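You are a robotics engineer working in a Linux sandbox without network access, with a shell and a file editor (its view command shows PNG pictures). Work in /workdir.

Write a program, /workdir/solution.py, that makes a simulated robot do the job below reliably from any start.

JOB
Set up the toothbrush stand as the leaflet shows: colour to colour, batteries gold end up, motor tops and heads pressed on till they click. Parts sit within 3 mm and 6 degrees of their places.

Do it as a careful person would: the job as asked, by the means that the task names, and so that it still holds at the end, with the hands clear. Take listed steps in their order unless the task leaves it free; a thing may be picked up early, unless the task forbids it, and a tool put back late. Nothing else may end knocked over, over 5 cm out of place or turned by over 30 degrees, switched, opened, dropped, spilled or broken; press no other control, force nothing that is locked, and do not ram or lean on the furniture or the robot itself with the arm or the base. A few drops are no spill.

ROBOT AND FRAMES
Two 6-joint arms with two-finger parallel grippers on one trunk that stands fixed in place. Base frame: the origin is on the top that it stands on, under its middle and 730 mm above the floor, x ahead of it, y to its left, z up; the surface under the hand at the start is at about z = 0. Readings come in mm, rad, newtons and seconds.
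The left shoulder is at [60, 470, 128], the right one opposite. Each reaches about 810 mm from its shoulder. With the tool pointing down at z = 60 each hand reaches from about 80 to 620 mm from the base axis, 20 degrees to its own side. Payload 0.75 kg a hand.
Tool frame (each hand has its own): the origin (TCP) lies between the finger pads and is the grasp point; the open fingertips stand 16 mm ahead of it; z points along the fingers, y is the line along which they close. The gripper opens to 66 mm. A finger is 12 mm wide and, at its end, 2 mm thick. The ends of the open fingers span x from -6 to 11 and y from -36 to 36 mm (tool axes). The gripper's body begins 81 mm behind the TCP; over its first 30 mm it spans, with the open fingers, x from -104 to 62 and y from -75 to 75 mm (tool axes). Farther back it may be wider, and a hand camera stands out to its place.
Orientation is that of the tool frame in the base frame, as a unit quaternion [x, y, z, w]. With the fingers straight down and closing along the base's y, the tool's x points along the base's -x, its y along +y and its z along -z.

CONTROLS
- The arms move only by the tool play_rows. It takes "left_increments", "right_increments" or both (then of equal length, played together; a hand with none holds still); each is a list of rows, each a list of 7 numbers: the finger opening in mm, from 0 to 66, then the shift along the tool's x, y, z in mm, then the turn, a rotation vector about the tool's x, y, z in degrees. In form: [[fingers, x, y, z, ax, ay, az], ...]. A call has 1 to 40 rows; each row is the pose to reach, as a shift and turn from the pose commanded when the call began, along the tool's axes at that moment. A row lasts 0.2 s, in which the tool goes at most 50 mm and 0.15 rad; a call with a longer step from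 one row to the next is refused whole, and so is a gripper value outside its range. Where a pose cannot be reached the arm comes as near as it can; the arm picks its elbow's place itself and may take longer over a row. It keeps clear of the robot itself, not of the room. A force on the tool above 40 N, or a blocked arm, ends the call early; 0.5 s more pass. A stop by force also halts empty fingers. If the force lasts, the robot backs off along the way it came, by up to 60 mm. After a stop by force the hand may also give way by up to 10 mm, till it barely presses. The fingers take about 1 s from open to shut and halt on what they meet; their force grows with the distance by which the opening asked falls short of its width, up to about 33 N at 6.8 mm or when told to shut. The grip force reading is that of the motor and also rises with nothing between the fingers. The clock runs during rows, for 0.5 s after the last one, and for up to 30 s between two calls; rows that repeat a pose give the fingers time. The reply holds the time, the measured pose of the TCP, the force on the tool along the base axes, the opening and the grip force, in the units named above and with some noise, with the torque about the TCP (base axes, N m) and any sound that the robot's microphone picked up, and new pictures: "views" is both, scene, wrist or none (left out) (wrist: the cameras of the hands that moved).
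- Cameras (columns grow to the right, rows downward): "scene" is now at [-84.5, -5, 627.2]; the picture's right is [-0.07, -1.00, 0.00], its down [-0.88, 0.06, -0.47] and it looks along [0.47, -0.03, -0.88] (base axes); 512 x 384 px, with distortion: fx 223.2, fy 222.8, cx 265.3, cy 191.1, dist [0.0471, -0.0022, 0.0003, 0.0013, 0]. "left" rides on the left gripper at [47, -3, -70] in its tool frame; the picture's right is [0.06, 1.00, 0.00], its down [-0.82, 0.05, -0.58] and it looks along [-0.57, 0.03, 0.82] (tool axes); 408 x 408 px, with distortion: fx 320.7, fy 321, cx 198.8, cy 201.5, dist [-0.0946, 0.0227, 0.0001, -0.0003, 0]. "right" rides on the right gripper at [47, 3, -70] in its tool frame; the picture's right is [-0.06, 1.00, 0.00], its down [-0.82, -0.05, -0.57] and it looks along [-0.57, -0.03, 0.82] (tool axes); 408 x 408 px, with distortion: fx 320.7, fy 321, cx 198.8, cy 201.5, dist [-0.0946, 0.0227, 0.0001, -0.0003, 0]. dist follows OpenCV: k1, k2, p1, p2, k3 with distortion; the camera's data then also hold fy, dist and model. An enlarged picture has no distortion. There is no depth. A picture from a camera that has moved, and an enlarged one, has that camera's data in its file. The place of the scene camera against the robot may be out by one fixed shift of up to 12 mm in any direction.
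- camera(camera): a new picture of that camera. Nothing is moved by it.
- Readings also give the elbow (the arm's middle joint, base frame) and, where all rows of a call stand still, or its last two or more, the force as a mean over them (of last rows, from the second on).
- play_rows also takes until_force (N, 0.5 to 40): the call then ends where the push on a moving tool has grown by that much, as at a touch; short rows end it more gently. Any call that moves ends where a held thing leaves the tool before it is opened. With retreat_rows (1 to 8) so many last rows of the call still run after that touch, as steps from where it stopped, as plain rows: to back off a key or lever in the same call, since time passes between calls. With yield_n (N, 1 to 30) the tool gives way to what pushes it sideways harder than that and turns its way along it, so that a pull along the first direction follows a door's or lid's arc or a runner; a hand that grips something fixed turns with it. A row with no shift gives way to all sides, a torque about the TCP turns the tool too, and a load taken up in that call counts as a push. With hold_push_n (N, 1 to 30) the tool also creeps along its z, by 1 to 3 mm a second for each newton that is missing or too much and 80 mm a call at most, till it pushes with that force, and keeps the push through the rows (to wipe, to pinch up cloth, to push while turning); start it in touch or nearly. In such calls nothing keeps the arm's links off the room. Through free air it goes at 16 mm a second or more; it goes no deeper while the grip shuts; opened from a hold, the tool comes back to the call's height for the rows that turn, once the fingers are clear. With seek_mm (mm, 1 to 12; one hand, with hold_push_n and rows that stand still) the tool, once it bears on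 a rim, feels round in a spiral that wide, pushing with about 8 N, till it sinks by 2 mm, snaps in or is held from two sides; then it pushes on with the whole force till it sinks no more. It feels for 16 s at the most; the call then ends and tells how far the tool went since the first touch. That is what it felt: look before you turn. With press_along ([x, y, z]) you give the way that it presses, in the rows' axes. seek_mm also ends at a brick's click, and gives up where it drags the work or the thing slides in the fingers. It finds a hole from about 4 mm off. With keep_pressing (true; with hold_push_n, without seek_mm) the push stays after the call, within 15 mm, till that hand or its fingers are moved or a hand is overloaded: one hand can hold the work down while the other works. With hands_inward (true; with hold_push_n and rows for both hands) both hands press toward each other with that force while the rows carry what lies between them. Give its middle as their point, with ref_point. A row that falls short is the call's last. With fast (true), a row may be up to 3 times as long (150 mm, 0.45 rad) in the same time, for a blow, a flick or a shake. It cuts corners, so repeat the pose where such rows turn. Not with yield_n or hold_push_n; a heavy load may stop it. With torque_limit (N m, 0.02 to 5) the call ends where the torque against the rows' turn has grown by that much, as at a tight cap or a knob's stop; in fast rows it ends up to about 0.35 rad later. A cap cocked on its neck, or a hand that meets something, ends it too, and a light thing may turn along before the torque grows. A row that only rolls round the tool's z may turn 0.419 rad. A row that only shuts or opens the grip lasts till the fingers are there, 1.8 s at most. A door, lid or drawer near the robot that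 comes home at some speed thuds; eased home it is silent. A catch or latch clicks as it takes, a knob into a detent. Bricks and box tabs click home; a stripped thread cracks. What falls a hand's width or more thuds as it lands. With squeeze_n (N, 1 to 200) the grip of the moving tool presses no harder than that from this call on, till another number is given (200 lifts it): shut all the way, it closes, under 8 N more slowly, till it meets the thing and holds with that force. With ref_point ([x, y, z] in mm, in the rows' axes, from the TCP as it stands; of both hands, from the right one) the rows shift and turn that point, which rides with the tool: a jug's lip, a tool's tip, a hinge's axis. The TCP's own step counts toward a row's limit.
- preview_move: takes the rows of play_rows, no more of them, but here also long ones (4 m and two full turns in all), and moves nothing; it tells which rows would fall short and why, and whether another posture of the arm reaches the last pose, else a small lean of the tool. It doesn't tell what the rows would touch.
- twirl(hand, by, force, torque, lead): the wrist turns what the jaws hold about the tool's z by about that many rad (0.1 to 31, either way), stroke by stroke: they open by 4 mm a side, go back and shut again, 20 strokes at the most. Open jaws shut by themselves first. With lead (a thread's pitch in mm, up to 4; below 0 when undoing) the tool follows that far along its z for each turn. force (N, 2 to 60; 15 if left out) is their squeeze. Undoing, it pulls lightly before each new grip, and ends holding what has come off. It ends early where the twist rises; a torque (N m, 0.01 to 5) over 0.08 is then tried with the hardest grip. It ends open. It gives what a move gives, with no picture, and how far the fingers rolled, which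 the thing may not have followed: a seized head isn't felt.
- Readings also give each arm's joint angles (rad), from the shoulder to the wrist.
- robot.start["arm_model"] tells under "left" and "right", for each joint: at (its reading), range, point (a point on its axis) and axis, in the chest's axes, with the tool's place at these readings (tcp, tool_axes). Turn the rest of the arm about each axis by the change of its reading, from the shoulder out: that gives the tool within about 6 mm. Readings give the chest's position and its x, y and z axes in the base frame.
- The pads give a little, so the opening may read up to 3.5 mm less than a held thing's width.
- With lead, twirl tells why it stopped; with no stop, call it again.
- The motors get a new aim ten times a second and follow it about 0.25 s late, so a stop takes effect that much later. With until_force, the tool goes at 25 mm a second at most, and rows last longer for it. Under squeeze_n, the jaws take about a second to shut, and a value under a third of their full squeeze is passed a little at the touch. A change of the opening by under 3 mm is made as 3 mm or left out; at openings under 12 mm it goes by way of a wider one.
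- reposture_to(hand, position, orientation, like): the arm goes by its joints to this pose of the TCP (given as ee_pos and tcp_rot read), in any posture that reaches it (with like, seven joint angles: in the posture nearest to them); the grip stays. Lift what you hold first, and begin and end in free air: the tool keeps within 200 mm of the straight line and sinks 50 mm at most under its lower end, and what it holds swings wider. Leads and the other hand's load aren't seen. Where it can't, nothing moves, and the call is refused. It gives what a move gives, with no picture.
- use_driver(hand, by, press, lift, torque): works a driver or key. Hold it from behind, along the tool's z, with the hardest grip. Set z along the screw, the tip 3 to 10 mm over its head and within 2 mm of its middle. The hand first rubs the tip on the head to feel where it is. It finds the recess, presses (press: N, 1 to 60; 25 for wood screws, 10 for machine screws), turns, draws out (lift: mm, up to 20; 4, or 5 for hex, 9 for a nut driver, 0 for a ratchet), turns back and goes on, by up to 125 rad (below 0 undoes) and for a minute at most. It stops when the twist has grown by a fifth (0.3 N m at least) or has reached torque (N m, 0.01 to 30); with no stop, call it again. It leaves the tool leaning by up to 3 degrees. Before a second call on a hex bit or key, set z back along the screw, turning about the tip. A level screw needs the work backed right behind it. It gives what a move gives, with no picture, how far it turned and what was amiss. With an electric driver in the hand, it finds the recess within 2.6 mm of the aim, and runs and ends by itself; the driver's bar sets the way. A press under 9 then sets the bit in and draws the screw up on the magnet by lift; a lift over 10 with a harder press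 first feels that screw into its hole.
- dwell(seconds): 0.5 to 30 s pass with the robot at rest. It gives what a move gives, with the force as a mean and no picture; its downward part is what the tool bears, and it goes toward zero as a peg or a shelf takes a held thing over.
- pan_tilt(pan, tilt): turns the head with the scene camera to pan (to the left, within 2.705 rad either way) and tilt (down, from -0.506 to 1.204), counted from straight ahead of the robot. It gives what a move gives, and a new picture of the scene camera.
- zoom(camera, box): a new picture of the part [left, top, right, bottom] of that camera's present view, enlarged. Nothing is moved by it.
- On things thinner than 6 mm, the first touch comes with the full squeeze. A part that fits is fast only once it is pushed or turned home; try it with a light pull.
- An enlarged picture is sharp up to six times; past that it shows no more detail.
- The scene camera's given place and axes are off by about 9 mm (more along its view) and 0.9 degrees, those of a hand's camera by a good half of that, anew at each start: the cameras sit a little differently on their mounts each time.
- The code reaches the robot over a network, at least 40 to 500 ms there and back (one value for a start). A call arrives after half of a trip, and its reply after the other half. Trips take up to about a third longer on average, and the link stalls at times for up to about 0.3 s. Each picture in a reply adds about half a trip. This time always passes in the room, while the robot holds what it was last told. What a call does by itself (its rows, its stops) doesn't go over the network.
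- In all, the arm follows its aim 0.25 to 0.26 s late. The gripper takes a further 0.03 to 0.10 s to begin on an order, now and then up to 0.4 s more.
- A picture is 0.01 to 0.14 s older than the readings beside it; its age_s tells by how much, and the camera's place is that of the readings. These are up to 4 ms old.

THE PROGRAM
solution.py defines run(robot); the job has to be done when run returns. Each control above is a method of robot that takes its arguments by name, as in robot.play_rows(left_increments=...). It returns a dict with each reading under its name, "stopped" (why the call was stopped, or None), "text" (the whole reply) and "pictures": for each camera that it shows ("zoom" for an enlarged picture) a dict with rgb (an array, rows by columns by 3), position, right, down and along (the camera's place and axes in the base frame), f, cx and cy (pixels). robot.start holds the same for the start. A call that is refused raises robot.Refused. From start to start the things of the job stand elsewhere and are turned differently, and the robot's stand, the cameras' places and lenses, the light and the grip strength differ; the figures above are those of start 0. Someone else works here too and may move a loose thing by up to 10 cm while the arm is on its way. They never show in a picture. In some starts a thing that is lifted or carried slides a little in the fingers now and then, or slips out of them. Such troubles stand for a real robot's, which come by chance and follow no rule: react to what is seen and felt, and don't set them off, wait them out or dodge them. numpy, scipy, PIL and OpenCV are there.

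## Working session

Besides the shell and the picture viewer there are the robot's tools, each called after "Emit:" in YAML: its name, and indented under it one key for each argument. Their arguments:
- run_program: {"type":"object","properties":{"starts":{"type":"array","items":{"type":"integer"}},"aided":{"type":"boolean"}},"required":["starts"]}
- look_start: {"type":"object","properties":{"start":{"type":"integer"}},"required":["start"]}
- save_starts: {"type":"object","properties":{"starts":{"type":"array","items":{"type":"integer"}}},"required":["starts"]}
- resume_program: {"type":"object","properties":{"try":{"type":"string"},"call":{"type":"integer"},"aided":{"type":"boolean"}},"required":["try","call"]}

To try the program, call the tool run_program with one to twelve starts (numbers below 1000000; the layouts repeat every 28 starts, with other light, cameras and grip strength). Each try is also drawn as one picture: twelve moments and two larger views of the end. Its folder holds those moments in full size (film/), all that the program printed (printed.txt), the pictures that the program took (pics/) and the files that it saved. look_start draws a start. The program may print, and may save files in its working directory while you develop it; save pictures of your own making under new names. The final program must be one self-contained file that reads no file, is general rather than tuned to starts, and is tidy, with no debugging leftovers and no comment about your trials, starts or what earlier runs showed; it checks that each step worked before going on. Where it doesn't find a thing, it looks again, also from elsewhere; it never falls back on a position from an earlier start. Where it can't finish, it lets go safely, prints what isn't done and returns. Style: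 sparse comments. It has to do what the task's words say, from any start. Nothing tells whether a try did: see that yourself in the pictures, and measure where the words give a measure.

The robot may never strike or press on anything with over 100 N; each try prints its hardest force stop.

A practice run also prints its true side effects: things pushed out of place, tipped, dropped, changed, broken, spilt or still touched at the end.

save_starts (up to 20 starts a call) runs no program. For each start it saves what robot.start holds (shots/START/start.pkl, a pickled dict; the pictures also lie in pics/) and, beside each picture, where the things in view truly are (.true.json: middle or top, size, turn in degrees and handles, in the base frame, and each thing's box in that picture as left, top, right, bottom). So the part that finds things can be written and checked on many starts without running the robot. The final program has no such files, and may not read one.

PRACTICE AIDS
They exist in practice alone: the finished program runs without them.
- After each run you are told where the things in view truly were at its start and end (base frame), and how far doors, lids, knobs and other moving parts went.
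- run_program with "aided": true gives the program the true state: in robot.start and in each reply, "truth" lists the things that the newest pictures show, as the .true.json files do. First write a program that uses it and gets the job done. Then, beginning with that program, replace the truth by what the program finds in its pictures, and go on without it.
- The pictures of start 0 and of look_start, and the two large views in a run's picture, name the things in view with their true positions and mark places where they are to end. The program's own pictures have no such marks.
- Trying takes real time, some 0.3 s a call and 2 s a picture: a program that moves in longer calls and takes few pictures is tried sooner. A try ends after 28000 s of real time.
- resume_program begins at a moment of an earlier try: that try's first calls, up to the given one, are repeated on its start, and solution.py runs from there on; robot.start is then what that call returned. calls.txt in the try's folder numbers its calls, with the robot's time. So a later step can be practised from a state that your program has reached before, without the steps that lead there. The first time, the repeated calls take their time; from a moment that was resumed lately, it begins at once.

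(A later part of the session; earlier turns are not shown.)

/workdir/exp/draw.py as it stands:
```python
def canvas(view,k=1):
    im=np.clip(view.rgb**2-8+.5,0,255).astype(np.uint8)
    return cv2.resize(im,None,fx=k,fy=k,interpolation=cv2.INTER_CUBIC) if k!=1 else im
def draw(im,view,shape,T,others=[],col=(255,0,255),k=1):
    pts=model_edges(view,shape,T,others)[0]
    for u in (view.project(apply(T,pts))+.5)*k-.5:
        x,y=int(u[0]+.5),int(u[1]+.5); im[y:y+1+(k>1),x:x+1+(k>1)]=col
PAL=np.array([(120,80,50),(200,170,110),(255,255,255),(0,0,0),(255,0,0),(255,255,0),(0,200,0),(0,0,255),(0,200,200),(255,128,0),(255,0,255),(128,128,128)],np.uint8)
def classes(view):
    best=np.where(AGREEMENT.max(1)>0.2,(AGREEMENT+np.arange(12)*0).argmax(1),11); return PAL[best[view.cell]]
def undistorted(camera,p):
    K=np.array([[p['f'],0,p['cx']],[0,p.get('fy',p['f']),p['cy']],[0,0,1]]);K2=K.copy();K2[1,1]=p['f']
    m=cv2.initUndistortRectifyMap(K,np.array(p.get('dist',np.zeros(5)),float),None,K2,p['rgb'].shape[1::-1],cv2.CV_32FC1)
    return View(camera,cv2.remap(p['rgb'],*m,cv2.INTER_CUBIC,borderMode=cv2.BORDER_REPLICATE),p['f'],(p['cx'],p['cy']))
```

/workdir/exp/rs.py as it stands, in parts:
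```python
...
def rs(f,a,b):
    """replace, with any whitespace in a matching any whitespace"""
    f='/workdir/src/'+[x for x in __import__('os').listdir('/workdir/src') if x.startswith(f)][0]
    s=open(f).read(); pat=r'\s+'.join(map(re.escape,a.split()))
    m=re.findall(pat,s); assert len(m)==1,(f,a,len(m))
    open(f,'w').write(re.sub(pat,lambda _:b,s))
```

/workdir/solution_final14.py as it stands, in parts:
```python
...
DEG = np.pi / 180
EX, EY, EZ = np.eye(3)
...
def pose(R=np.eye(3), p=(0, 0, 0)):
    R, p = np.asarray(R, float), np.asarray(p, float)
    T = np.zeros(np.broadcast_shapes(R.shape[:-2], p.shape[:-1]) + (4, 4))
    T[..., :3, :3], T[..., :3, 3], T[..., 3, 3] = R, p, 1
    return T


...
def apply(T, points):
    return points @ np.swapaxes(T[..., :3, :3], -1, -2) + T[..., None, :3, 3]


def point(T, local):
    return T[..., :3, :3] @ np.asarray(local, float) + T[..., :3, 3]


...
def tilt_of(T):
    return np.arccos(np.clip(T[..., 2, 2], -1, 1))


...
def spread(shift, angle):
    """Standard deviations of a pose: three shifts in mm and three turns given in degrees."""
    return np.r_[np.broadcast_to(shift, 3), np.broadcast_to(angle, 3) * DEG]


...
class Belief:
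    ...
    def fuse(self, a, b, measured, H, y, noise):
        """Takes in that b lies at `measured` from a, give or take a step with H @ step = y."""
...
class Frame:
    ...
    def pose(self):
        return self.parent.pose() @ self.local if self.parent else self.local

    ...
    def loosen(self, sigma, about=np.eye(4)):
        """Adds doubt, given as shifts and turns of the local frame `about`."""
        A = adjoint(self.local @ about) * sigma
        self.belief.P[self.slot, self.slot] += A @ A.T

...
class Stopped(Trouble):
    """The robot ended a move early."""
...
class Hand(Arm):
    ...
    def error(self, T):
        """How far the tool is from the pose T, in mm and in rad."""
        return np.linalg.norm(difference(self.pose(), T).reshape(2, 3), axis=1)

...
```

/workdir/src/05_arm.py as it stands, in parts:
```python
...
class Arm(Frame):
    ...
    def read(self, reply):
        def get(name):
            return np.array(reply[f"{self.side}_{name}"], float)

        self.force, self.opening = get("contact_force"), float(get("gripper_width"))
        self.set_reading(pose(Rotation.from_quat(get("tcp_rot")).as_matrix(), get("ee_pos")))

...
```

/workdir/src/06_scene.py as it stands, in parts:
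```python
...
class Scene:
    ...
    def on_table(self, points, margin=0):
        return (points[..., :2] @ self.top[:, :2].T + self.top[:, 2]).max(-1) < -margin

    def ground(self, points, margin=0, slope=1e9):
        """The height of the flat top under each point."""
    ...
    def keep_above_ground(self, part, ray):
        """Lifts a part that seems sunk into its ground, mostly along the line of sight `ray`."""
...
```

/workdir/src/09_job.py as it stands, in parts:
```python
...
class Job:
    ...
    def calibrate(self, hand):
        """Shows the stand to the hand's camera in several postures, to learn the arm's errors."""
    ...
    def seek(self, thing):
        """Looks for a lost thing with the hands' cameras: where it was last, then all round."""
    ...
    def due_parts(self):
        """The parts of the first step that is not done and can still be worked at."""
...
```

```bash
cd /workdir && cat src/06_scene.py
```

```text
# The things on the table: finding them in a picture and following them.

CIRCLE = about(EZ, np.arange(360) * DEG)[..., 0]
PAD = np.array([3.5, 0, 12])  # where the fingers pinch, in the tool frame


def block_distance(block, points):
    kind, middle, size = block
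    x, y, z = np.moveaxis(points - middle, -1, 0)
    if kind == "post":
        r0, r1, height = size
        gaps = [np.hypot(x, y) - r0 - (r1 - r0) * np.clip(z / height + 0.5, 0, 1),
                np.abs(z) - height / 2]
    elif kind == "box":
        gaps = [np.abs(x) - size[0], np.abs(y) - size[1], np.abs(z) - size[2]]
    else:
        run, half, height = size
        gaps = [((np.abs(x) - run) * height + z * run) / np.hypot(height, run), np.abs(y) - half,
                z - height]
    gaps = np.array(gaps)
    return np.sqrt((np.maximum(gaps, 0) ** 2).sum(0)) + np.minimum(gaps.max(0), 0)


class Thing(Frame):
    """`key` is the colour by which it is sought, `spot` a place on it with that colour.

    The state is "lost", "loose", "held" or "set"; `girth` rows are (z, radius) along its axis.
    """

    def __init__(self, belief, kind, shape, key, spot, girth=(), colour=None):
        super().__init__(belief)
        self.kind, self.shape, self.key, self.spot = kind, shape, key, np.array(spot, float)
        self.girth = np.array(girth, float).reshape(-1, 2)
        self.colour = colour
        self.name = f"{colour} {kind}" if colour else kind
        self.state = "lost"
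        self.faced, self.unseen = kind != "handle", np.ones(360, bool)
        self.turns, self.shunned, self.vacated, self.clicked = 0, [], [], False

    def forget_front(self):
        """Its front has to be seen anew; until then a handle has a round model."""
        self.faced, self.unseen = False, np.ones(360, bool)
        if self.kind == "handle":
            self.shape = handle_shape(self.key)

    def slip(self):
        """How much it may have moved unnoticed, and about which of its points."""
        turning = 6 * (not self.shape.is_round)
        if not len(self.girth):
            return spread([4, 4, 0], [0, 0, 2]), np.eye(4)
        if self.state == "set":
            play = 0.3 if self.parent.state == "set" else 1.5
            return spread([play / 2, play / 2, 0.5], [play, play, turning]), np.eye(4)
        if self.state == "loose" and self.kind == "head" and self.parent:
            return spread([0.7, 0.7, 3], [2, 2, turning]), np.eye(4)
        if self.state == "held":
            return spread([3, 0.7, 3], [2, 7, turning * 20 / self.girth[0, 1]]), self.pinch()
        return spread(4, [6, 6, turning]), pose(p=self.shape.middle)

    def pinch(self):
        """In a held part: the frame on its axis between the pads, with y from pad to pad."""
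        height = point(inverse(self.local), PAD)[2]
        return pose(frame(EZ, np.cross(self.local[1, :3], EZ)), EZ * height)

    def distance(self, points):
        local = apply(inverse(self.pose()), points)
        return np.min([block_distance(block, local) for block in self.shape.blocks], 0)

    def beads(self):
        """Spheres along the axis that fill the thing: middles and radii."""
        z, radius = self.girth.T
        at = np.linspace(z[0] + radius[0], z[-1] - radius[-1], 8)
        return at[:, None] * EZ, np.interp(at, z, radius)

    def rests(self, rng, count, upright):
        """Random rotations in which it may rest."""
        if not len(self.girth):
            return about(EZ, rng.uniform(-18, 18, count) * DEG)
        lean = rng.choice([90.0, 55.0, 180.0], count, p=[0.5, 0.43, 0.07]) * (not upright)
        lean[lean == 55] = rng.uniform(15, 120, (lean == 55).sum())
        heading, roll = rng.uniform(0, 2 * np.pi, (2, count))
        return about(EZ, heading) @ about(EY, lean * DEG) @ about(EZ, roll)


class Scene:
    def __init__(self, belief, head, arms):
        self.belief, self.head, self.arms = belief, head, arms
        self.base, self.top, self.far_edge = Frame(belief), None, np.inf
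        self.own = [post(0, z, r, at=arm.mount[:2, 3]) for arm in arms  # the robot's feet and mast
                    for z, r in ((30, 108), (190, 102))] + [post(0, 700, 58, at=(-20, 0))]
        self.stand = Thing(belief, "stand", stand_shape(), YELLOW, (SOCKET_X, ROW["yellow"], 36))
        self.boards = [Thing(belief, "board", board_shape(*size), BOARD, (0, 0, BOARD_Z))
                       for size in ((13, 20), (2.5, 22))]
        self.leaflet = Thing(belief, "leaflet", leaflet_shape(), WHITE, (12, 0, 36))
        self.fixtures = [self.stand, self.leaflet] + self.boards
        self.parts = [
            Thing(belief, "beaker", beaker_shape(), ORANGE, EZ * 40, [(0, 24), (75, 28)]),
            Thing(belief, "tube", tube_shape(), TEAL, EZ * 60, [(0, 14), (45, 13), (110, 2)])]
        for kind, shape, z, girth in (("handle", handle_shape, 51, [(0, 13), (78, 13)]),
                                      ("top", top_shape, 15, [(0, 13), (33, 13), (47, 5), (59, 2)]),
                                      ("head", head_shape, 8, [(0, 6.5), (45, 4), (66, 6.5)])):
            self.parts += [Thing(belief, kind, shape(colour), colour, EZ * z, girth, name)
                           for name, colour in COLOURS.items()]
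        cell = battery_shape()
        self.parts += [Thing(belief, "battery", cell, GOLD, EZ * 42, [(0, 7), (50, 7)])
                       for _ in COLOURS]

    def known(self, but=()):
        return [t for t in self.fixtures + self.parts if t.state != "lost" and t not in but]

    def find_table(self, view):
        """The outline of the table top, as far as the view shows it."""
        wood = AGREEMENT[:, [WOOD, BOARD]].max(1)[view.cell[::4, ::4]] > 0.2
        wood = cv2.morphologyEx(np.uint8(wood), cv2.MORPH_OPEN, np.ones((7, 7), np.uint8))
        _, blob, boxes, _ = cv2.connectedComponentsWithStats(wood)
        large = boxes[:, 4] > 0.1 * wood.sum()
        camera = view.camera.pose()
        rays = view.rays(np.argwhere(large[blob] & (blob > 0))[::7, ::-1] * 4) @ camera[:3, :3].T
        rays = rays[rays[:, 2] < -0.2]
        hull = ConvexHull((camera[:3, 3] - rays * camera[2, 3] / rays[:, 2:])[:, :2])
        self.top, self.far_edge = hull.equations, max(hull.max_bound[0] - 25, 620)

    def on_table(self, points, margin=0):
        return (points[..., :2] @ self.top[:, :2].T + self.top[:, 2]).max(-1) < -margin

    def ground(self, points, margin=0, slope=1e9):
        """The height of the flat top under each point."""
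        z = np.zeros(points.shape[:-1])
        for thing in self.boards + [self.stand]:
            if thing.state != "lost":
                _, _, size = thing.shape.blocks[0]
                local = apply(inverse(thing.pose()), points)
                inside = (size[:2] + margin - np.abs(local[..., :2])).min(-1)
                z = np.maximum(z, np.minimum(inside * slope, 2 * size[2]))
        return z

    def solids(self, view, but):
        """All else that may stand in the view, with its pose in the camera."""
        to_camera = inverse(view.camera.pose())
        solids = [(t.shape, to_camera @ t.pose()) for t in self.known([but])]
        return solids + [solid for arm in self.arms for solid in arm.solids(view.camera)]

    def take_in(self, view, thing, fit, others):
        shape, (T, (H, y), _) = thing.shape, fit
        far = np.linalg.norm(point(T, shape.middle))
        ray = pose(frame(inverse(T)[:3, 3] - shape.middle, EX), shape.middle)
        slack = adjoint(ray) * spread(0.1 + far * np.array([4e-4, 4e-4, 0.3 / shape.radius]),
                                      0.1 + 10 / shape.radius)
        if thing in self.parts and not shape.is_round:
            tip = apply(T, shape.corners[shape.corners[:, 2] > 1.6 * shape.middle[2]])
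            telling = {"tube": True, "head": abs(unit(inverse(T)[:2, 3])[0]) < 0.85}.get(thing.kind)
            clear = telling and in_sight(view, tip, others).mean() > 0.85 \
                and (far > 135 or not isinstance(thing.parent, Thing))
            slack = np.c_[slack, spread(0, [0, 0, 0.5 + far / 300 if clear else 40])]
        self.belief.fuse(view.camera, thing, T, H, y, np.eye(len(y)) + H @ slack @ slack.T @ H.T)
        if thing in self.parts and thing.state == "loose" and thing.parent is None:
            self.keep_above_ground(thing, ray)
        if thing.kind == "handle" or thing.kind == "head" and thing.state != "held":
            self.read_front(view, thing, others)

    def keep_above_ground(self, part, ray):
        """Lifts a part that seems sunk into its ground, mostly along the line of sight `ray`."""
        for _ in range(2):
            T = part.pose()
            points = apply(T, part.shape.corners)
            gaps = points[:, 2] - self.ground(points, -5, 1)
            if gaps.min() > -0.7:
                return
            part.loosen(spread([0, 0, -gaps.min()], 0), ray)
            H = np.r_[T[2, :3], np.cross(part.shape.corners[gaps.argmin()], T[2, :3])][None]
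            self.belief.fuse(self.base, part, T, H, -gaps.min(keepdims=True), np.eye(1) * 0.7 ** 2)

    def see_fingers(self, view, arm):
        """Fits the empty fingers, which tells how the camera sits on the hand. True if seen."""
        T, shape = inverse(arm.camera.local), fingers_shape(round(arm.opening, 1))
        prior = self.belief.doubt(arm.camera, arm)
        start = align(view, shape, T, prior)
        fit = fit_edges(view, shape, T, prior, start, [], 8)
        if not fit or fit[2] < 0.75:
            return False
        H, y = fit[1]
        slack = H * spread([0.3, 0.1, 0.3], 0.2)
        self.belief.fuse(arm.camera, arm, fit[0], H, y, np.eye(6) + slack @ slack.T)
        return True

    @staticmethod
    def measure(view, thing, T, prior, others):
        """A fit of the thing near T that the picture bears out, or None."""
        shape, start = thing.shape, T
        mask, _ = visible_skin(view, shape, T, others)
        J = view.slopes(T, shape.skin[0][mask][::10]).reshape(-1, 6)
        blur = np.sqrt(2 * np.mean((J @ prior * J).sum(1))) if len(J) else 0
        if blur > 3:
            start = align(view, shape, T, prior, mask)
        fit = fit_edges(view, shape, T, prior, start, others, int(np.clip(2 * blur, 3, 6)))
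        if borne_out(view, shape, fit, others):
            return fit
        if blur > 3:  # glare can lead the colours astray
            fit = fit_edges(view, shape, T, prior, T, others, int(min(2 * blur, 12)))
        return fit if borne_out(view, shape, fit, others) and fit[2] > 0.8 else None

    def track_held(self, view, part, keen):
        """The same as track() for a part in the fingers, which may have slid or rolled."""
        T = inverse(view.camera.pose()) @ part.pose()
        shape, others = part.shape, self.solids(view, part)
        shaded, maps = view.in_shade(), edge_maps(view)
        prior, (slip, about) = self.belief.doubt(view.camera, part), part.slip()

        def widened(sigma):
            return prior + (adjoint(about) * sigma) @ (adjoint(about) * sigma).T

        def rating(at):
            return outline_rating(view, maps, shape, at, others)

        def best_fit(starts, allowed):
            fits = [fit_edges(shaded, shape, T, allowed, start, others, 3) for start in starts]
            rated = [(rating(fit[0])(fit[0]), fit) for fit in fits
                     if borne_out(shaded, shape, fit, others)]
            return max(rated, key=lambda pair: pair[0], default=(0, None))

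        step = np.r_[slip[:5], slip[5] / 6]
        rolls = T @ flat(0, 0, step[5] * np.arange(-11, 12, 2.0)[:, None]) if step[5] else [T]
        starts = sorted((best_pose(at, widened(step), rating(at), 480) for at in rolls),
                        key=lambda pair: -pair[1])
        merit, fit = best_fit([T, best_pose(T, prior, rating(T), 480)[0]], prior)
        merit *= bool(fit) and surprise(fit, T, prior) < 25
        wide_merit, wide = best_fit([start for start, _ in starts[:3]], widened(slip))
        if DEBUG: print('held %.2f/%.2f'%(merit,wide_merit),wide and (difference(T,wide[0])/spread(1,1)).round(),wide and '%.2f %d'%(wide[2],surprise(wide,T,prior)))  #D
        if wide and wide[2] > 0.65 and wide_merit > merit + (0.035 if keen else 0.15):
            merit, fit = wide_merit, wide
            if surprise(wide, T, prior) > 12:
                part.loosen(slip * max(1, np.sqrt(surprise(wide, T, widened(slip)))), about)
        if merit:
            self.take_in(view, part, fit, others)
            return True
        return False if self.has_gone(view, part) else None

    def track(self, view, thing, keen=False):
        """True if seen, False if it should be seen and is not there, None if the view can't tell.

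        Where the expected pose fits badly (if keen: less than well), a slip is allowed for.
        """
        if thing.state == "held":
            in_view = view.camera.parent is thing.parent
            return self.track_held(view, thing, keen) if in_view else None
        T = inverse(view.camera.pose()) @ thing.pose()
        shape, others = thing.shape, self.solids(view, thing)
        mask, area = visible_skin(view, shape, T, others)
        share = mask.sum() / max((area > 0).sum(), 1)
        if area[mask].sum() < 150 or share < (0.25 if thing in self.parts else 0.03):
            return None
        prior = self.belief.doubt(view.camera, thing)
        fit = self.measure(view, thing, T, prior, others)
        if fit and surprise(fit, T, prior) > 25:
            fit = None
        if share > 0.35 and (fit is None or keen and fit[2] < 0.85):
            slip, about = thing.slip()
            A = adjoint(about) * slip
            wide = self.measure(view, thing, T, prior + A @ A.T, others)
            if wide and wide[2] > max(0.65, fit[2] + 0.1 if fit else 0):
                excess = surprise(wide, T, prior + A @ A.T)
                if excess < 12:
                    fit = wide
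                    if surprise(wide, T, prior) > 12:
                        thing.loosen(slip * max(1, np.sqrt(excess)), about)
        if fit:
            self.take_in(view, thing, fit, others)
            return True
        return False if self.has_gone(view, thing) else None

    def has_gone(self, view, thing):
        """Whether the view shows the bare background where the thing should be."""
        shape, T = thing.shape, inverse(view.camera.pose()) @ thing.pose()
        mask, _ = visible_skin(view, shape, T, self.solids(view, thing))
        key = BLACK if thing.key == GOLD else thing.key
        keyed = (shape.skin[2] == key) & not_glancing(shape, T, 0.2)
        mask &= keyed
        agree = AGREEMENT[view.cells_at(view.project(apply(T, shape.skin[0][mask])))]
        bare = agree[:, [WOOD, BOARD] + [WHITE] * (thing.key != GOLD)].max(1) > 0.3
        return mask.sum() > max(10, 0.4 * keyed.sum()) and bare.mean() > 0.6 \
            and (agree[:, key] > 0).mean() < 0.25

    def observe(self, view, target=None):
        """Follows the things in the view, the surest first. Returns the outcome for each."""
< truncated lines 285-310 >
...sigma *= 0.7 if part.kind == "head" else 0.9
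        measured = T @ flat(0, 0, angle * DEG)
        if part.shape.is_round:
            part.local = part.local @ inverse(T) @ measured
            part.loosen(spread(0, [0, 0, 20]))
            part.shape = handle_shape(part.key, True)
        elif (angle * DEG / 2.5) ** 2 > sigma ** 2 + self.belief.doubt(view.camera, part)[5, 5]:
            if part.faced and score[best] < 0.55:
                return
            part.loosen(spread(0, [0, 0, angle]))
        part.faced = True
        if part.parent and (sigma < 2.5 * DEG or abs(angle) > 8): note('   button', part.name, 'yaw %.1f (%.1f) sigma %.1f score %.2f off %d' % (yaw_of(view.camera.pose() @ measured) / DEG - 90, angle, sigma / DEG, score[best], wrap(best - np.arctan2(eye[1], eye[0]) / DEG, 360)))  #D
        self.belief.fuse(view.camera, part, measured, np.eye(6)[5:] / sigma, np.zeros(1), np.eye(1))

    def unexplained(self, view):
        """The view's cells, changed so that what known things account for counts for no other."""
        camera, (width, height) = view.camera.pose(), view.size
        rays = view.rays(np.mgrid[:width:4, :height:4].T + 1.5) @ camera[:3, :3].T
        hits = camera[:3, 3] - rays * camera[2, 3] / np.minimum(rays[..., 2:], -0.01)
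        top = self.on_table(hits, 8)
        cell = np.where(top.repeat(4, 0).repeat(4, 1)[:height, :width], view.cell, BLANK)
        fixed = [thing.shape for thing in self.fixtures]
        for shape, T in self.solids(view, None):
            for low, high, colours in zip(shape.low, shape.high, shape.colour):
                seen = apply(T, np.vstack([low, high]))
                if seen[:, 2].min() < 10 or shape in fixed[2:]:
                    continue
                hull = cv2.convexHull(np.int32(view.project(seen).clip(-9999, 9999).round()))
                corner, end = (v[0].clip(0, view.size) for v in (hull.min(0), hull.max(0)))
                if (end <= corner).any():
                    continue
                mask = np.zeros((end - corner)[::-1], np.uint8)
                cv2.fillConvexPoly(mask, hull - np.int32(corner), 1)
                at = tuple((np.argwhere(mask) + corner[::-1]).T)
                own = view.cell[at]
                hidden = (AGREEMENT[own, colours[0]] > -0.5) & (cell[at] != BLANK)
                if shape not in fixed or colours[0] not in (WHITE, OTHER):
                    cell[at] = np.where(hidden, BLANK, cell[at])
                else:
                    cell[at] = np.where(hidden, own + BLANK + 1, cell[at])
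        return cell

    def guesses(self, view, thing, cell, upright):
        """Likely poses in the base frame, bred from pixels of the thing's key colour."""
        rng, camera = np.random.default_rng(0), view.camera.pose()
        eye, is_part = camera[:3, 3], thing in self.parts
        grain = 0.4 * thing.girth[0, 1] if is_part else 12
        step = max(2, int(view.f / max(eye[2] * 1.2, 60) * grain))
        keyed = cv2.blur(AGREEMENT[:, thing.key][cell], (step, step))[::step, ::step]
        rays = view.rays(np.argwhere(keyed > 0.25)[:, ::-1] * step) @ camera[:3, :3].T
        rays = rays[rays[:, 2] < -0.15]

        def settle(rays, R):
            height = -(R[:, 2] @ (thing.shape.corners[::4] - thing.spot).T).min(1)
            z = height
            for _ in range(1 + is_part):
                poses = pose(R, eye + rays * ((z - eye[2]) / rays[:, 2])[:, None] - R @ thing.spot)
                z = height + self.ground(point(poses, thing.shape.middle))
            return poses

        if self.leaflet.state != "lost":
            hits = eye + rays * (thing.spot[2] + 15 - eye[2]) / rays[:, 2:]
            rays = rays[self.leaflet.distance(hits) > 0]
        if not len(rays):
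            return []
        few = is_part and upright
        count = int(np.clip(50 * len(rays), 2000, 12000)) // (1 + 2 * few)
        rays, R = rays[rng.integers(len(rays), size=count)], thing.rests(rng, count, upright)
        for width in (0.6, 0.35, 0.2, 0):
            poses = settle(rays, R)
            scores = np.concatenate([skin_scores(view, thing.shape, some, np.s_[::6], cell)
                                     for some in np.array_split(inverse(camera) @ poses, 8)])
            scores[~self.is_possible(thing, poses, 8)] = -np.inf
            order, families, places = np.argsort(-scores), [], []
            most, near = (9 if width else 6) - 3 * few, thing.shape.radius
            while len(order) and len(families) < most and scores[order[0]] > 0:
                apart = np.linalg.norm(point(poses[order] - poses[order[0]], thing.spot), axis=1)
                alike = (apart < near * 0.6) & (R[order, :, 2] @ R[order[0], :, 2] > 0.93)
                families.append(np.resize(order[alike][:3], 120))
                places.append(point(poses[order[0]], thing.spot))
                crowded = (np.linalg.norm(places - places[-1], axis=1) < near).sum() > 3
                order = order[~(alike | crowded & (apart < near))]
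            if not families or not width:
                return [poses[family[0]] for family in families]
            parents = np.concatenate(families)
            noise = rng.normal(size=(len(parents), 6)) * width
            noise[np.arange(len(parents)) % 120 < 3] = 0
            rays = unit(rays[parents] + noise[:, :3] * 2 * step / view.f)
            R = about(EZ, noise[:, 3] * (0.3 if is_part else 0.1)) @ R[parents] \
                @ about(EZ, noise[:, 4] * is_part)

    def is_possible(self, thing, poses, slack):
        """Whether the poses are on the table and keep out of the other things."""
        spots = point(poses, thing.spot)
        possible = self.on_table(spots, 0 if thing in self.parts else 60)
        possible &= np.min([block_distance(block, spots) for block in self.own], 0) > 0
        if thing in self.boards and self.stand.state != "lost":
            side = 1 if thing is self.boards[0] else -1
            possible &= (spots[:, 1] - self.stand.pose()[1, 3]) * side > BOARD_HALF
        if len(thing.girth):
            beads, radii = thing.beads()
            beads, radii = apply(poses, beads[::3]), radii[::3]
            for other in self.fixtures[:2] if len(poses) > 1 else self.known([thing] + self.boards):
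                if other.state != "lost":
                    possible &= (other.distance(beads) > radii - slack).all(1)
        return possible

    def gap_below(self, thing, T):
        """How far the thing floats over all that could bear it; below 0, how far it is sunk."""
        points = apply(T, np.vstack([thing.shape.corners[::4], thing.shape.skin[0][::6]]))
        gaps = [other.distance(points).min() + 3 for other in self.known([thing] + self.boards)]
        floats = min(gaps + [(points[:, 2] - self.ground(points, 2)).min()])
        return max(floats, 0) + min((points[:, 2] - self.ground(points, -3, 1)).min(), 0)

    def rest_at(self, thing, T, free):
        """Starts the thing afresh, resting about at T; `free` widens what the table leaves open."""
        middle, upright = point(T, thing.shape.middle), tilt_of(T) < 0.1
        roll, span = 0 if thing.shape.is_round else 20, 20 if upright else thing.shape.radius
        at_edge = self.ground(middle[None], span)[0] != self.ground(middle[None], -span)[0]
        if thing is self.leaflet:
            sigma = spread([15, 15, 2], [0.5, 1.5, 6])
        elif thing in self.fixtures:
            sigma = spread([15, 15, 0.3], [0.1, 0.1, 6])
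        elif upright:
            sigma = spread([7, 7, 0.5 + 4 * at_edge], [0.7, 0.7, roll])
        else:
            level = abs(T[2, 2]) < 0.03 and not at_edge
            sigma = spread([7, 7, 2 if level else 5], [1 + roll, 5 if level else 12, 12])
        thing.put(None, T)
        thing.loosen(sigma * [free, free, 1, 1, 1, np.sqrt(free)],
                     inverse(T) @ pose(frame(EZ, EX if upright else T[:3, 2]), middle))

    def search(self, view, thing):
        """Looks for a lost thing in the view. True if found."""
        if thing.kind == "handle":
            thing.forget_front()
        cell, others = self.unexplained(view), self.solids(view, thing)
        camera, shape = view.camera.pose(), thing.shape

        def judge(guess):
            for again in (True, False):
                self.rest_at(thing, guess, 1)
                prior, T = self.belief.doubt(view.camera, thing), inverse(camera) @ guess
                start = align(view, shape, T, prior, np.s_[::2], cell, 100)
                reach = 5 if thing in self.parts else 16
                fit = fit_edges(view, shape, T, prior, start, others, reach)
                if fit is None:
                    return 0, guess, fit
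                fitted = camera @ fit[0]
                gap = self.gap_below(thing, fitted) if thing in self.parts else 0
                if not (again and abs(gap) > 2.5 and fit[2] > 0.5):
                    break
                ray = point(fitted, shape.middle) - camera[:3, 3]
                guess = moved(fitted, ray * gap / max(-ray[2], 1))
            agreement, area = skin_agreement(view, shape, fit[0], others)
            score = skin_scores(view, shape, fit[0][None], cell=cell)[0]
            if DEBUG: print('   ',thing.name,point(camera@fit[0],shape.middle).round(),'tilt %d/%d found %.2f agree %.2f score %d area %d gap %.1f'%(tilt_of(guess)/DEG,tilt_of(camera@fit[0])/DEG,fit[2],agreement,score,area,gap),again)  #D
            good = fit[2] > 0.5 and agreement > 0.9 - fit[2] and abs(gap) < 5 + camera[2, 3] / 50 \
                and score > max(100, area * (0.12 if thing in self.fixtures[1:] else 0.3)) \
                and self.is_possible(thing, fitted[None], 7)[0]
            return good * score * fit[2] ** 2 * (1.2 if tilt_of(guess) < 0.1 else 1), guess, fit

        def best_of(guesses):
            return max(map(judge, guesses), key=lambda verdict: verdict[0], default=(0, None, None))

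        guesses = self.guesses(view, thing, cell, True)
        if thing in self.parts:
            guesses += self.guesses(view, thing, cell, False)
        merit, guess, fit = best_of(guesses)
        if merit and thing.kind == "head":
            merit, guess, fit = best_of(guess @ flat(0, 0, AROUND[::4, None]))
        if merit:
            self.rest_at(thing, guess, 20)
            thing.state = "loose"
            self.take_in(view, thing, fit, others)
        return merit > 0

    def try_at(self, view, part, T, leaning=False):
        """Sees whether a lost part stands at T, or leans with its foot near T, turned any way."""
        if part.kind == "handle":
            part.forget_front()
        shape, others, camera = part.shape, self.solids(view, part), view.camera.pose()
        sigma = spread([0.7, 0.7, 2], [1.5, 1.5, 20 * (not shape.is_round)])
        starts = T @ flat(0, 0, AROUND[::len(AROUND) if shape.is_round else 3, None])
        if leaning:
            sigma, cell = sigma * [3, 3, 1, 3, 3, 1], self.unexplained(view)
            prior = np.diag(spread([2, 2, 4], [20, 20, 0]) ** 2)
            starts = [camera @ align(view, shape, start, prior, cell=cell, count=600)
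                      for start in inverse(camera) @ starts]

        def judge(start):
            part.put(None, start, sigma)
            prior = self.belief.doubt(view.camera, part)
            fit = self.measure(view, part, inverse(camera) @ start, prior, others)
            good = fit and fit[2] > 0.65 and skin_agreement(view, shape, fit[0], others)[0] > 0.3
            return fit[2] if good else 0, start, fit

        merit, start, fit = max(map(judge, starts), key=lambda verdict: verdict[0])
        if not merit:
            return False
        part.put(None, start @ flat(0, 0, yaw_of(inverse(start) @ camera @ fit[0])), sigma)
        prior, expected = self.belief.doubt(view.camera, part), inverse(camera) @ part.pose()
        part.state = "loose"
        fit = fit_edges(view, shape, expected, prior, fit[0], others, 3) or fit
        self.take_in(view, part, fit, others)
        return True

    def search_again(self, view, thing, at=None):
        """Looks for the thing at a pose or anywhere; if it is not found, all stays as it was."""
        before = dict(vars(thing)), self.belief.P.copy()
        thing.state = "lost"
        if self.search(view, thing) if at is None else self.try_at(view, thing, at):
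            return True
        vars(thing).update(before[0])
        self.belief.P = before[1]
        return False


def button_scores(view, handle, T, others):
    """For each direction round a handle: how much its white button seems to be there."""
    rows = np.array([-3, -1.5, 0, 1.5, 3, -13])
    seen = apply(T, CIRCLE * 13.5 + EZ * (BUTTON_Z + rows[:, None, None]))
    facing = unit(inverse(T)[:3, 3] - EZ * BUTTON_Z - CIRCLE * 13.5)
    clear = in_sight(view, seen, others) & ((facing * CIRCLE).sum(1) > 0.1) \
        & ((unit(facing * [1, 1, 0]) * CIRCLE).sum(1) > 0.3)
    clear &= first_hits(unit(seen[2]), [(handle.shape, T)])[2] != WHITE
    agree = AGREEMENT[view.cells_at(view.project(seen))]
    white = (agree[..., WHITE] - agree[..., handle.key]) / 2
    white = (white[:-1] - (white[-1] * clear[-1] + 0.5).clip(0)) * clear[:-1]
    apart = np.abs(wrap(np.arange(360)[:, None] - np.arange(360), 360))
    inside = apart < 20 * np.sqrt(1 - (rows[:-1, None, None] / 6) ** 2)
    return np.einsum("rab,rb->a", inside, white) / inside[:, 0].sum()


def tuft_scores(view, head, T, others):
    """For each direction round a head: how much its coloured middle tufts seem to be there."""
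    face = np.array([sideways(9.9, BRUSH_Z, radius) for radius in (1.2, 2.2, 3, 4.6, 5.4)])
    seen = apply(T @ flat(0, 0, np.arange(360)[:, None] * DEG), face.reshape(-1, 3))
    rgb = cv2.remap(view.rgb, np.float32(view.project(seen)), None, cv2.INTER_LINEAR) + 0.1
    tints = 2 * np.log(rgb[..., :2] / rgb[..., 1:])
    tints -= np.median(tints[:, 3 * SIDES:], 1, keepdims=True)
    way = TINT[head.key, :2] - TINT[WHITE, :2]
    tinge = np.clip((tints @ way - np.abs(tints @ [way[1], -way[0]])) / (0.7 * way @ way), 0, 1)
    score = tinge[:, :3 * SIDES].mean(1) - tinge[:, 3 * SIDES:].mean(1)
    facing = CIRCLE @ unit(inverse(T)[:3, 3] - EZ * BRUSH_Z)
    clear = in_sight(view, seen[:, 3 * SIDES::8], others).all(1) & (facing > 0.2)
    return clear * (score - 0.5 * (score < 0.1) * (facing > 0.35))


def borne_out(view, shape, fit, others):
    """Whether the picture has enough of the edges and colours that a fit calls for."""
    return fit and fit[2] > 0.5 \
        and skin_agreement(view, shape, fit[0], others)[0] > min(0.1, 1.4 - 2 * fit[2])


def surprise(fit, expected, prior):
    """The squared distance of a fit from the expected pose, in standard deviations."""
    T, (H, y), _ = fit
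    miss = y - H @ difference(T, expected)
    doubt = prior + np.diag(spread(0.3, 0.5) ** 2)
    return miss @ np.linalg.solve(H @ doubt @ H.T + np.eye(6), miss)
```

```bash
cd /workdir && sed -n 290,346p src/09_job.py; cat exp/rs.py; cat e.sh s.sh
```

```text
            self.travel(hand, hover, opening)
            if part.state == "loose" and not attempt:
                self.glance()
            seen = self.confirm(hand, part)

        def target(far):
            T = part.pose() @ grasp
            if self.planner.hand_room(T, opening, [part]) < 2:  # the planned lean has room
                T = pose(hover[:3, :3], point(T, PAD) - hover[:3, :3] @ PAD)
            return moved(T, way * far)

        for far, within in ((18, 2.5), (0, 1.5)):
            hand.settle(target(far), within)
            seen = self.confirm(hand, part, 1.4) or seen
            if not seen and len(part.shunned) < 2:
                raise Trouble("the " + part.name + " cannot be made out")
            if hand.error(target(far))[0] > 8:
                raise Trouble("the " + part.name + " has moved")
        hand.settle(target(0), 1.5)
        note('at grasp', difference(part.pose() @ grasp, hand.pose()) / spread(1, 1))  #D
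        hand.set_grip(0, squeeze_n=GRASPS[part.kind][2])
        note('closed %.1f want %.1f' % (hand.opening, width))  #D
        if not max(width - 5, 1) < hand.opening < width + 2.5:
            hand.set_grip(opening)
            raise Trouble("missed the " + part.name)
        self.hold(hand, part)
        return hand, onward

    @staticmethod
    def hold(hand, part):
        """The fingers have shut on the part, which centres it between them."""
        T = inverse(hand.pose()) @ part.pose()
        height = point(inverse(T), PAD)[2]
        R = frame(T[:3, 2] * [1, 0, 1], T[:3, 0])
        part.put(hand, pose(R, point(T, EZ * height) * [1, 0, 1] - R[:, 2] * height))
        part.loosen(spread([1.5, 0.4, 1.5], [1, 3, 0 if part.shape.is_round else 3]), part.pinch())
        part.state, part.clicked = "held", False
        hand.held, hand.width = part, hand.opening

    def choose(self, hand, poses, left):
        """Which of the poses suits the part as it now sits in the hand."""
        part = hand.held
        tools = poses @ inverse(part.local)
        opening = opening_for(part, inverse(part.local))
        costs = self.planner.tool_costs(tools, opening, [part], left, 3)
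        costs = costs[self.hands.index(hand)] + left
        costs += 0.05 * np.linalg.norm(tools[:, :3, :3] - hand.pose()[:3, :3], axis=(1, 2))
        if np.isinf(costs.min()):
            raise Trouble("nowhere to put the " + part.name)
        return costs.argmin()

    def lower(self, hand, place, entry):
        """Lowers the held part to the pose that place() gives, which it enters by `entry`."""
        part, aside = hand.held, np.zeros(3)
        within, zoom = (1.0, 1.0) if entry and part.kind == "head" else (1.8, 1.3)
        keen = part.kind != "battery"  # its black end is hard to tell from the bore below

import re
def rs(f,a,b):
    """replace, with any whitespace in a matching any whitespace"""
    f='/workdir/src/'+[x for x in __import__('os').listdir('/workdir/src') if x.startswith(f)][0]
    s=open(f).read(); pat=r'\s+'.join(map(re.escape,a.split()))
    m=re.findall(pat,s); assert len(m)==1,(f,a,len(m))
    open(f,'w').write(re.sub(pat,lambda _:b,s))
#!/bin/bash
# e.sh RUN start...: troubles, printed text, last review
r=$(printf %03d $((10#$1))); ./b.sh "$@" | sed 's/[0-9]* searched seat [^|]*| //g'; shift
for s in "$@"; do cat runs/${r}_start$s/printed.txt; echo -n "$s "; grep REVIEW runs/${r}_start$s/dbg.txt | tail -1 | tr -d "'(),[]" | awk '{printf "tube %s |",$4; for(i=8;i<=NF;i+=4) printf " %s",$i; print ""}'; done
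#!/bin/bash
# s.sh RUN START FROM TO [width]
awk -v a=$3 -v b=$4 '$1>=a && $1<=b' runs/$(printf %03d $((10#$1)))_start$2/dbg.txt | grep -v ' button ' | sed 's/  */ /g; s/\[ /[/g; s/-0\. /0 /g; s/0\. /0 /g' | cut -c1-${5:-130}
```

```bash
cd /workdir && cat > /tmp/ed.py <<'EOF'
exec(open('exp/rs.py').read())
rs('09', '''scene, last = self.scene, thing.pose()[:3, 3] * [1, 1, 0]
        grid = np.mgrid[130:551:140, -675:676:150, :1].reshape(3, -1).T.astype(float)
        places = sorted(grid[scene.on_table(grid)], key=lambda place: np.linalg.norm(place - last))
        places = [last] * 2 * int(last.any()) + places''',
'''scene, last = self.scene, thing.pose()[:3, 3] * [1, 1, 0]
        kin = [p.pose()[:3, 3] for p in scene.parts if p.kind == thing.kind and p.state == "loose"]
        likely = np.mean(kin, 0) if kin and not last.any() else last
        grid = np.mgrid[130:551:140, -675:676:150, :1].reshape(3, -1).T.astype(float)
        places = sorted(grid[scene.on_table(grid)], key=lambda at: np.linalg.norm(at - likely))
        places = [last] * 2 * int(last.any()) + places''')
rs('09', '''for hand in self.hands:
            self.calibrate(hand)''',
'''for hand in self.hands:
            self.calibrate(hand)
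        for part in self.scene.parts:  # a part that is not known could be run into
            if part.state == "lost":
                with contextlib.suppress(Trouble):
                    self.seek(part)''')
rs('07', '''stalls += self.error(before)[0] < max(0.7, far / 4)''',
'''if np.linalg.norm(self.force) > 27:
                raise Stopped("the " + self.side + " hand has met something")
            stalls += self.error(before)[0] < max(0.7, far / 4)''')
rs('06', '''self.keep_above_ground(thing, ray)''',
'''self.keep_above_ground(thing, ray)
            if thing.kind == "battery" and abs(tilt_of(thing.pose()) - np.pi / 2) < 20 * DEG:
                self.lay_flat(thing, ray)''')
rs('06', '''def see_fingers(self, view, arm):''',
'''def lay_flat(self, cell, ray):
        """Lowers a lying battery that seems to float, as its shadow makes it look too large."""
        T, (ends, radii) = cell.pose(), cell.girth.T
        ends = ends[:, None] * EZ
        floor = self.ground(point(T, cell.shape.middle)[None], 4)[0]
        gaps = apply(T, ends)[:, 2] - radii - floor
        if 1.5 < gaps.max() < 14 and self.ground(apply(T, ends), -6).max() <= floor:
            cell.loosen(spread([0, 0, gaps.max()], [15, 15, 0]), ray)
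            H = np.c_[np.tile(T[2, :3], (2, 1)), np.cross(ends, T[2, :3])]
            self.belief.fuse(self.base, cell, T, H, -gaps, np.eye(2))

    def see_fingers(self, view, arm):''')
EOF
python3 /tmp/ed.py && grep -n "force" src/05_arm.py && cat exp/state.py | head -60 && cat exp/replay.py | head -70
```

```text
6:STRETCHED = 0.62  # with a straighter elbow than this, the force readings are of no use
92:        self.force, self.opening = get("contact_force"), float(get("gripper_width"))
exec(open('/workdir/exp/replay.py').read())
exec(open('/workdir/exp/debug.py').read().split('class Recorder')[1].join(['class Recorder','']).split('def guarded')[0])
_CALLS=[0];_N=[0]
class Dummy:
    start=None; Refused=Exception
def load(run,start,call=None):
    d='/workdir/runs/%03d_start%d/'%(run,start)
    calls=sorted(int(f[len(d)+5:-4]) for f in glob.glob(d+'state*.pkl'))
    c=calls[-1] if call is None else max([calls[0]]+[x for x in calls if x<=call])
    class U(pickle.Unpickler):
        def persistent_load(s,k): return Dummy if k=='robot' else globals()[k[6:]]
    return U(open(d+'state%d.pkl'%c,'rb')).load()[0]
def calls(run,start):
    f=open('/workdir/runs/%03d_start%d/log.pkl'%(run,start),'rb'); out=[None]
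    while 1:
        try: out.append(pickle.load(f))
        except EOFError: return out
_load=load
def load(*a):
    j=_load(*a); sc=j.scene
    if not hasattr(sc,'base'):
        sc.base=Frame(j.belief); sc.far_edge=650; j.planner.shunned=[]; j.trying=None
        for p in sc.parts: p.clicked=False
    if not hasattr(sc,'own'): sc.own=j.planner.own
    for p in sc.fixtures+sc.parts:
        if not hasattr(p,'vacated'): p.vacated=[]
        if not hasattr(p,'faced'): p.faced=p.kind!='handle' or not p.shape.is_round
    return j
def survey_at(job,run,start,n):
    """the survey from its overlay picture vNNN.jpg"""
    rgb=cv2.imread('/workdir/runs/%03d_start%d/v%03d.jpg'%(run,start,n))[...,::-1].copy()
    seen=apply(inverse(job.head.pose()),TABLE); seen=(seen[:,:2]/seen[:,2:]).clip([-1.08,-.55],[1.08,.55])*1100
    return View(job.head,rgb,1100,np.array(rgb.shape[1::-1])/2-(seen.min(0)+seen.max(0))/2)
class Fake:
    """replays the first survey of a run"""
    Refused=Exception
    def __init__(s,d):
        fs=sorted(glob.glob(d+'/pics/*.png')); s.start=dict(START)
        s.wide=[f for f in fs if f.endswith('scene.png')][1]; s.z=iter([f for f in fs if 'zoom' in f])
    def pan_tilt(s,**k): return {'pictures':{'scene':picture(s.wide)}}
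    def zoom(s,**k): return {'pictures':{'zoom':picture(next(s.z))}}
def first_survey(d):
    job=Job(Fake(d))
    for h in job.hands: h.set_reading(h.park)
    return job
exec(open('/workdir/exp/lib.py').read())
from PIL import Image
DEBUG=0
def note(*a):
    if DEBUG: print(*a)
def picture(f):
    p=json.load(open(f[:-4]+'.json')); p['rgb']=np.array(Image.open(f).convert('RGB')); return p
START=pickle.load(open('/workdir/shots/0/start.pkl','rb'))
def new_scene(camera):
    B=Belief(); return Scene(B,Frame(B,None,camera,spread(8,.8)),[])
def survey_of(run):
    fs=sorted(glob.glob(run+'/pics/*.png')); k=[i for i,f in enumerate(fs) if f.endswith('scene.png')][1]
    wide=picture(fs[k]); zs=[]
    for f in fs[k+1:]:
        if 'zoom' not in f: break
        p=picture(f)
        if np.abs(np.subtract(p['position'],wide['position'])).max()>1 or len(zs)==12: break
        zs.append(p)
    M=np.zeros((1080,1952,3),np.float32); c=np.array([976,540.])
    for p in zs:
        s=1100/p['f']
        L=cv2.warpAffine(np.float32(p['rgb'])+1,np.array([[s,0,c[0]-s*p['cx']],[0,s,c[1]-s*p['cy']]]),(1952,1080),flags=cv2.INTER_LINEAR,borderValue=(np.nan,)*3)
        new=~np.isnan(L[...,0]); sh=new&(M[...,0]>0); M[new]=L[new]*(M[sh].mean(0)/L[sh].mean(0) if sh.sum()>200 else 1)
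    sc=new_scene(seen_from(wide)); return sc,View(sc.head,np.uint8(M.clip(0,255)),1100,c)
def look_of(f):
    d=pickle.load(open(f,'rb')); sc=new_scene(d['camera']); sc.head.put(None,d['camera']); sc.top=np.array([[0,0,-200.]])
    for t,(state,faced,T,P) in zip(sc.fixtures+sc.parts,d['things']):
        t.state=state; t.put(None,d['camera']@T); A=adjoint(t.local); sc.belief.P[t.slot,t.slot]=A@P@A.T
        if state=='set': t.parent=Frame(sc.belief); t.parent.state='loose'
        t.faced=faced
        if t.kind=='handle' and faced: t.shape=handle_shape(t.key,True)
    for t in sc.parts:
        if t.state=='held':
            F=d['camera']@d['fingers'][0][1]; hand=Frame(sc.belief,None,F); t.hang_on(hand); sc.head.hang_on(hand)
    old=sc.solids; sc.solids=lambda v,but: old(v,but)+[(fingers_shape(round(o,1)),T) for o,T in d['fingers']]
    return sc,View(sc.head,cv2.imdecode(d['rgb'],1),d['f'],d['centre']),(sc.fixtures+sc.parts)[d['target']]
def overlay(sc,v,k=1,only=None):
    im=canvas(v,k)
    for th in only or sc.known(): draw(im,v,th.shape,inverse(v.camera.pose())@th.pose(),sc.solids(v,th),k=k)
    return im
def closeup(f,size=400,mm=22,at=None,thing=None,track=True,edges=True):
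    sc,v,t=look_of(f); t=t if thing is None else [x for x in sc.known() if x.name==thing][0]
    r=sc.track(v,t) if track else None
    T=inverse(v.camera.pose())@t.pose(); p=point(T,t.shape.middle if at is None else at); u=v.project(p); k=size/2/(mm*v.f/p[2])
    M=np.array([[k,0,size/2-k*u[0]],[0,k,size/2-k*u[1]]]); im=cv2.warpAffine(canvas(v),M,(size,size),flags=cv2.INTER_CUBIC)
    if edges:
        for q in v.project(apply(T,model_edges(v,t.shape,T,sc.solids(v,t))[0]))*k+M[:,2]: cv2.circle(im,tuple(int(a+.5) for a in q),1,(255,0,255),-1)
    cv2.putText(im,'%s %s'%(f[-7:-4],r),(3,14),0,.5,(255,255,0)); return im
```

```bash
cd /workdir && cat > /tmp/ed.py <<'EOF'
exec(open('exp/rs.py').read())
rs('09', '''self.calibrate(hand)
        for part in self.scene.parts:  # a part that is not known could be run into
            if part.state == "lost":
                with contextlib.suppress(Trouble):
                    self.seek(part)''', '''self.calibrate(hand)''')
rs('09', '''parts = self.due_parts()
        stage = parts[0].kind if parts else "end"''',
'''for part in self.scene.parts:
            if part.state == "lost" and not (part.turns or part.sought):
                part.sought = True
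                self.seek(part)  # at once, or a hand might run into it
                return True
        parts = self.due_parts()
        stage = parts[0].kind if parts else "end"''')
rs('06', '''self.turns, self.shunned, self.vacated, self.clicked = 0, [], [], False''',
'''self.turns, self.shunned, self.vacated = 0, [], []
        self.clicked = self.sought = False''')
EOF
python3 /tmp/ed.py && echo "        if not hasattr(p,'sought'): p.sought=False" > /tmp/l && sed -i "/if not hasattr(p,'vacated')/r /tmp/l" exp/state.py && grep -n "sought" exp/state.py src/*.py && ls runs/052_start78 | head -20 && grep -n "missed\|closed" runs/052_start134/dbg.txt runs/052_start78/dbg.txt | head -60
```

```text
exp/state.py:27:        if not hasattr(p,'sought'): p.sought=False
src/06_scene.py:25:    """`key` is the colour by which it is sought, `spot` a place on it with that colour.
src/06_scene.py:39:        self.clicked = self.sought = False
src/09_job.py:656:            if part.state == "lost" and not (part.turns or part.sought):
src/09_job.py:657:                part.sought = True
calls.txt
dbg.txt
film
film.png
l002.pkl
l003.pkl
l004.pkl
l005.pkl
l006.pkl
l007.pkl
l008.pkl
l009.pkl
l010.pkl
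l011.pkl
l012.pkl
l013.pkl
l014.pkl
l015.pkl
l016.pkl
l017.pkl
runs/052_start134/dbg.txt:19:43 closed 51.5 want 54.1
runs/052_start134/dbg.txt:38:64 closed 26.4 want 27.7
runs/052_start134/dbg.txt:60:88 closed 24.9 want 26.0
runs/052_start134/dbg.txt:83:108 closed 24.9 want 26.0
runs/052_start134/dbg.txt:107:128 closed 24.6 want 26.0
runs/052_start134/dbg.txt:130:150 closed 24.8 want 26.0
runs/052_start134/dbg.txt:154:170 closed 12.7 want 14.0
runs/052_start134/dbg.txt:194:220 closed 12.7 want 14.0
runs/052_start134/dbg.txt:219:244 closed 12.7 want 14.0
runs/052_start134/dbg.txt:247:271 closed 0.0 want 14.0
runs/052_start134/dbg.txt:248:272 TROUBLE missed the battery
runs/052_start134/dbg.txt:270:302 closed 12.7 want 14.0
runs/052_start134/dbg.txt:287:323 closed 12.7 want 14.0
runs/052_start134/dbg.txt:308:350 closed 24.8 want 26.0
runs/052_start134/dbg.txt:336:377 closed 24.6 want 26.0
runs/052_start134/dbg.txt:353:395 closed 24.8 want 26.0
runs/052_start134/dbg.txt:378:421 closed 24.6 want 26.0
runs/052_start134/dbg.txt:404:448 closed 24.6 want 26.0
runs/052_start134/dbg.txt:421:468 closed 24.8 want 26.0
runs/052_start134/dbg.txt:470:517 closed 11.8 want 11.8
runs/052_start134/dbg.txt:501:546 closed 11.4 want 11.8
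runs/052_start134/dbg.txt:520:565 closed 11.9 want 11.8
runs/052_start134/dbg.txt:557:596 closed 11.4 want 11.8
runs/052_start134/dbg.txt:573:614 closed 11.7 want 11.6
runs/052_start134/dbg.txt:607:640 closed 11.4 want 11.8
runs/052_start134/dbg.txt:623:656 closed 11.3 want 11.8
runs/052_start134/dbg.txt:641:682 closed 11.4 want 11.8
runs/052_start134/dbg.txt:675:708 closed 11.6 want 11.8
runs/052_start78/dbg.txt:19:43 closed 53.2 want 54.1
runs/052_start78/dbg.txt:38:68 closed 26.0 want 27.7
runs/052_start78/dbg.txt:57:89 closed 24.9 want 26.0
runs/052_start78/dbg.txt:80:109 closed 24.9 want 26.0
runs/052_start78/dbg.txt:103:129 closed 24.7 want 26.0
runs/052_start78/dbg.txt:126:152 closed 24.9 want 26.0
runs/052_start78/dbg.txt:152:175 closed 12.7 want 14.0
runs/052_start78/dbg.txt:172:195 closed 12.7 want 14.0
runs/052_start78/dbg.txt:222:251 closed 12.7 want 14.0
runs/052_start78/dbg.txt:245:274 closed 12.5 want 14.0
runs/052_start78/dbg.txt:264:297 closed 12.7 want 14.0
runs/052_start78/dbg.txt:294:329 closed 24.9 want 26.0
runs/052_start78/dbg.txt:322:354 closed 24.5 want 26.0
runs/052_start78/dbg.txt:346:382 closed 24.9 want 26.0
runs/052_start78/dbg.txt:365:403 closed 24.5 want 26.0
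runs/052_start78/dbg.txt:389:428 closed 24.5 want 26.0
runs/052_start78/dbg.txt:406:446 closed 24.9 want 26.0
runs/052_start78/dbg.txt:455:496 closed 11.8 want 11.8
runs/052_start78/dbg.txt:495:529 closed 11.4 want 11.8
runs/052_start78/dbg.txt:511:543 closed 11.8 want 11.8
runs/052_start78/dbg.txt:555:582 closed 11.4 want 11.8
runs/052_start78/dbg.txt:573:600 closed 11.6 want 11.6
runs/052_start78/dbg.txt:609:628 closed 11.4 want 11.8
runs/052_start78/dbg.txt:627:649 closed 11.2 want 11.8
runs/052_start78/dbg.txt:645:670 closed 11.4 want 11.8
runs/052_start78/dbg.txt:677:697 closed 11.2 want 11.8
```

```bash
cd /workdir && ./s.sh 52 134 255 303 170; cat exp/lib.py | head -20
```

```text
255 v77 True d [-0.9 0 -2.3 -0.2 -0.2 0 ] cam 0.6 n6 
255 SET battery [0.3 -0.5 0.9 0 ] False
255 ===== battery 368s
258 v78 True d [0.5 0.1 -2. -0.5 -0.2 -0.2] cam 1.1 n1 
258 HEMMED IN battery
258 plan battery cost 5.5 left tilt 125 at 23 room 2.7
258 hover at 45
262 v79 None d [0 0 0 0 0 0.] cam 0.0 n0 
262 searched True 80
262 HEMMED IN battery
262 plan battery cost 2.8 left tilt 125 at 10 room 4.3
262 hover at 45
264 v81 True d [-3.1 1.3 -2.3 2.3 2.3 -1.5] cam 1.9 n1 
264 HEMMED IN battery
264 plan battery cost 1.7 left tilt 134 at 13 room 5.3
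264 hover at 45
266 v82 True d [-3. 1.3 -2.8 0.8 0.9 -0.8] cam 2.2 n1 
268 v83 True d [-1.3 0.9 -0.5 0.6 0.8 -0.4] cam 0.5 n1 
270 v84 True d [0.1 0.2 0.2 0 0 0 ] cam 0.2 n1 
270 at grasp [-0.1 0 -0.3 0.4 0.1 0.1]
271 closed 0.0 want 14.0
272 TROUBLE missed the battery
290 survey 85 missing []
290 ===== battery 406s
292 v86 True d [0.3 0.2 0.2 -0.1 0.5 0 ] cam 0.7 n1 
292 HEMMED IN battery
292 plan battery cost 5.9 left tilt -129 at 14 room 3.1
292 hover at 45
296 v87 True d [-2.2 -0.5 -3.9 0.9 1.2 -0.6] cam 4.7 n1 
296 HEMMED IN battery
296 plan battery cost 5.6 left tilt -129 at 17 room 3.0
296 hover at 45
298 v88 True d [2.6 1.2 4. 0.3 -3.1 0.2] cam 1.8 n1 
300 v89 True d [1.7 -0.5 2.4 0.2 0.2 0.3] cam 2.0 n1 
301 at grasp [-0.4 -0.1 0 -1.8 1.6 -1.5]
302 closed 12.7 want 14.0
import glob,time,pickle,json,sys
for _f in sorted(glob.glob('/workdir/src/[0-9]*.py')): exec(compile(open(_f).read(),_f,'exec'))
exec(open('/workdir/exp/plot.py').read())
exec(open('/workdir/exp/draw.py').read())
np.set_printoptions(precision=2,suppress=True,linewidth=170)
```

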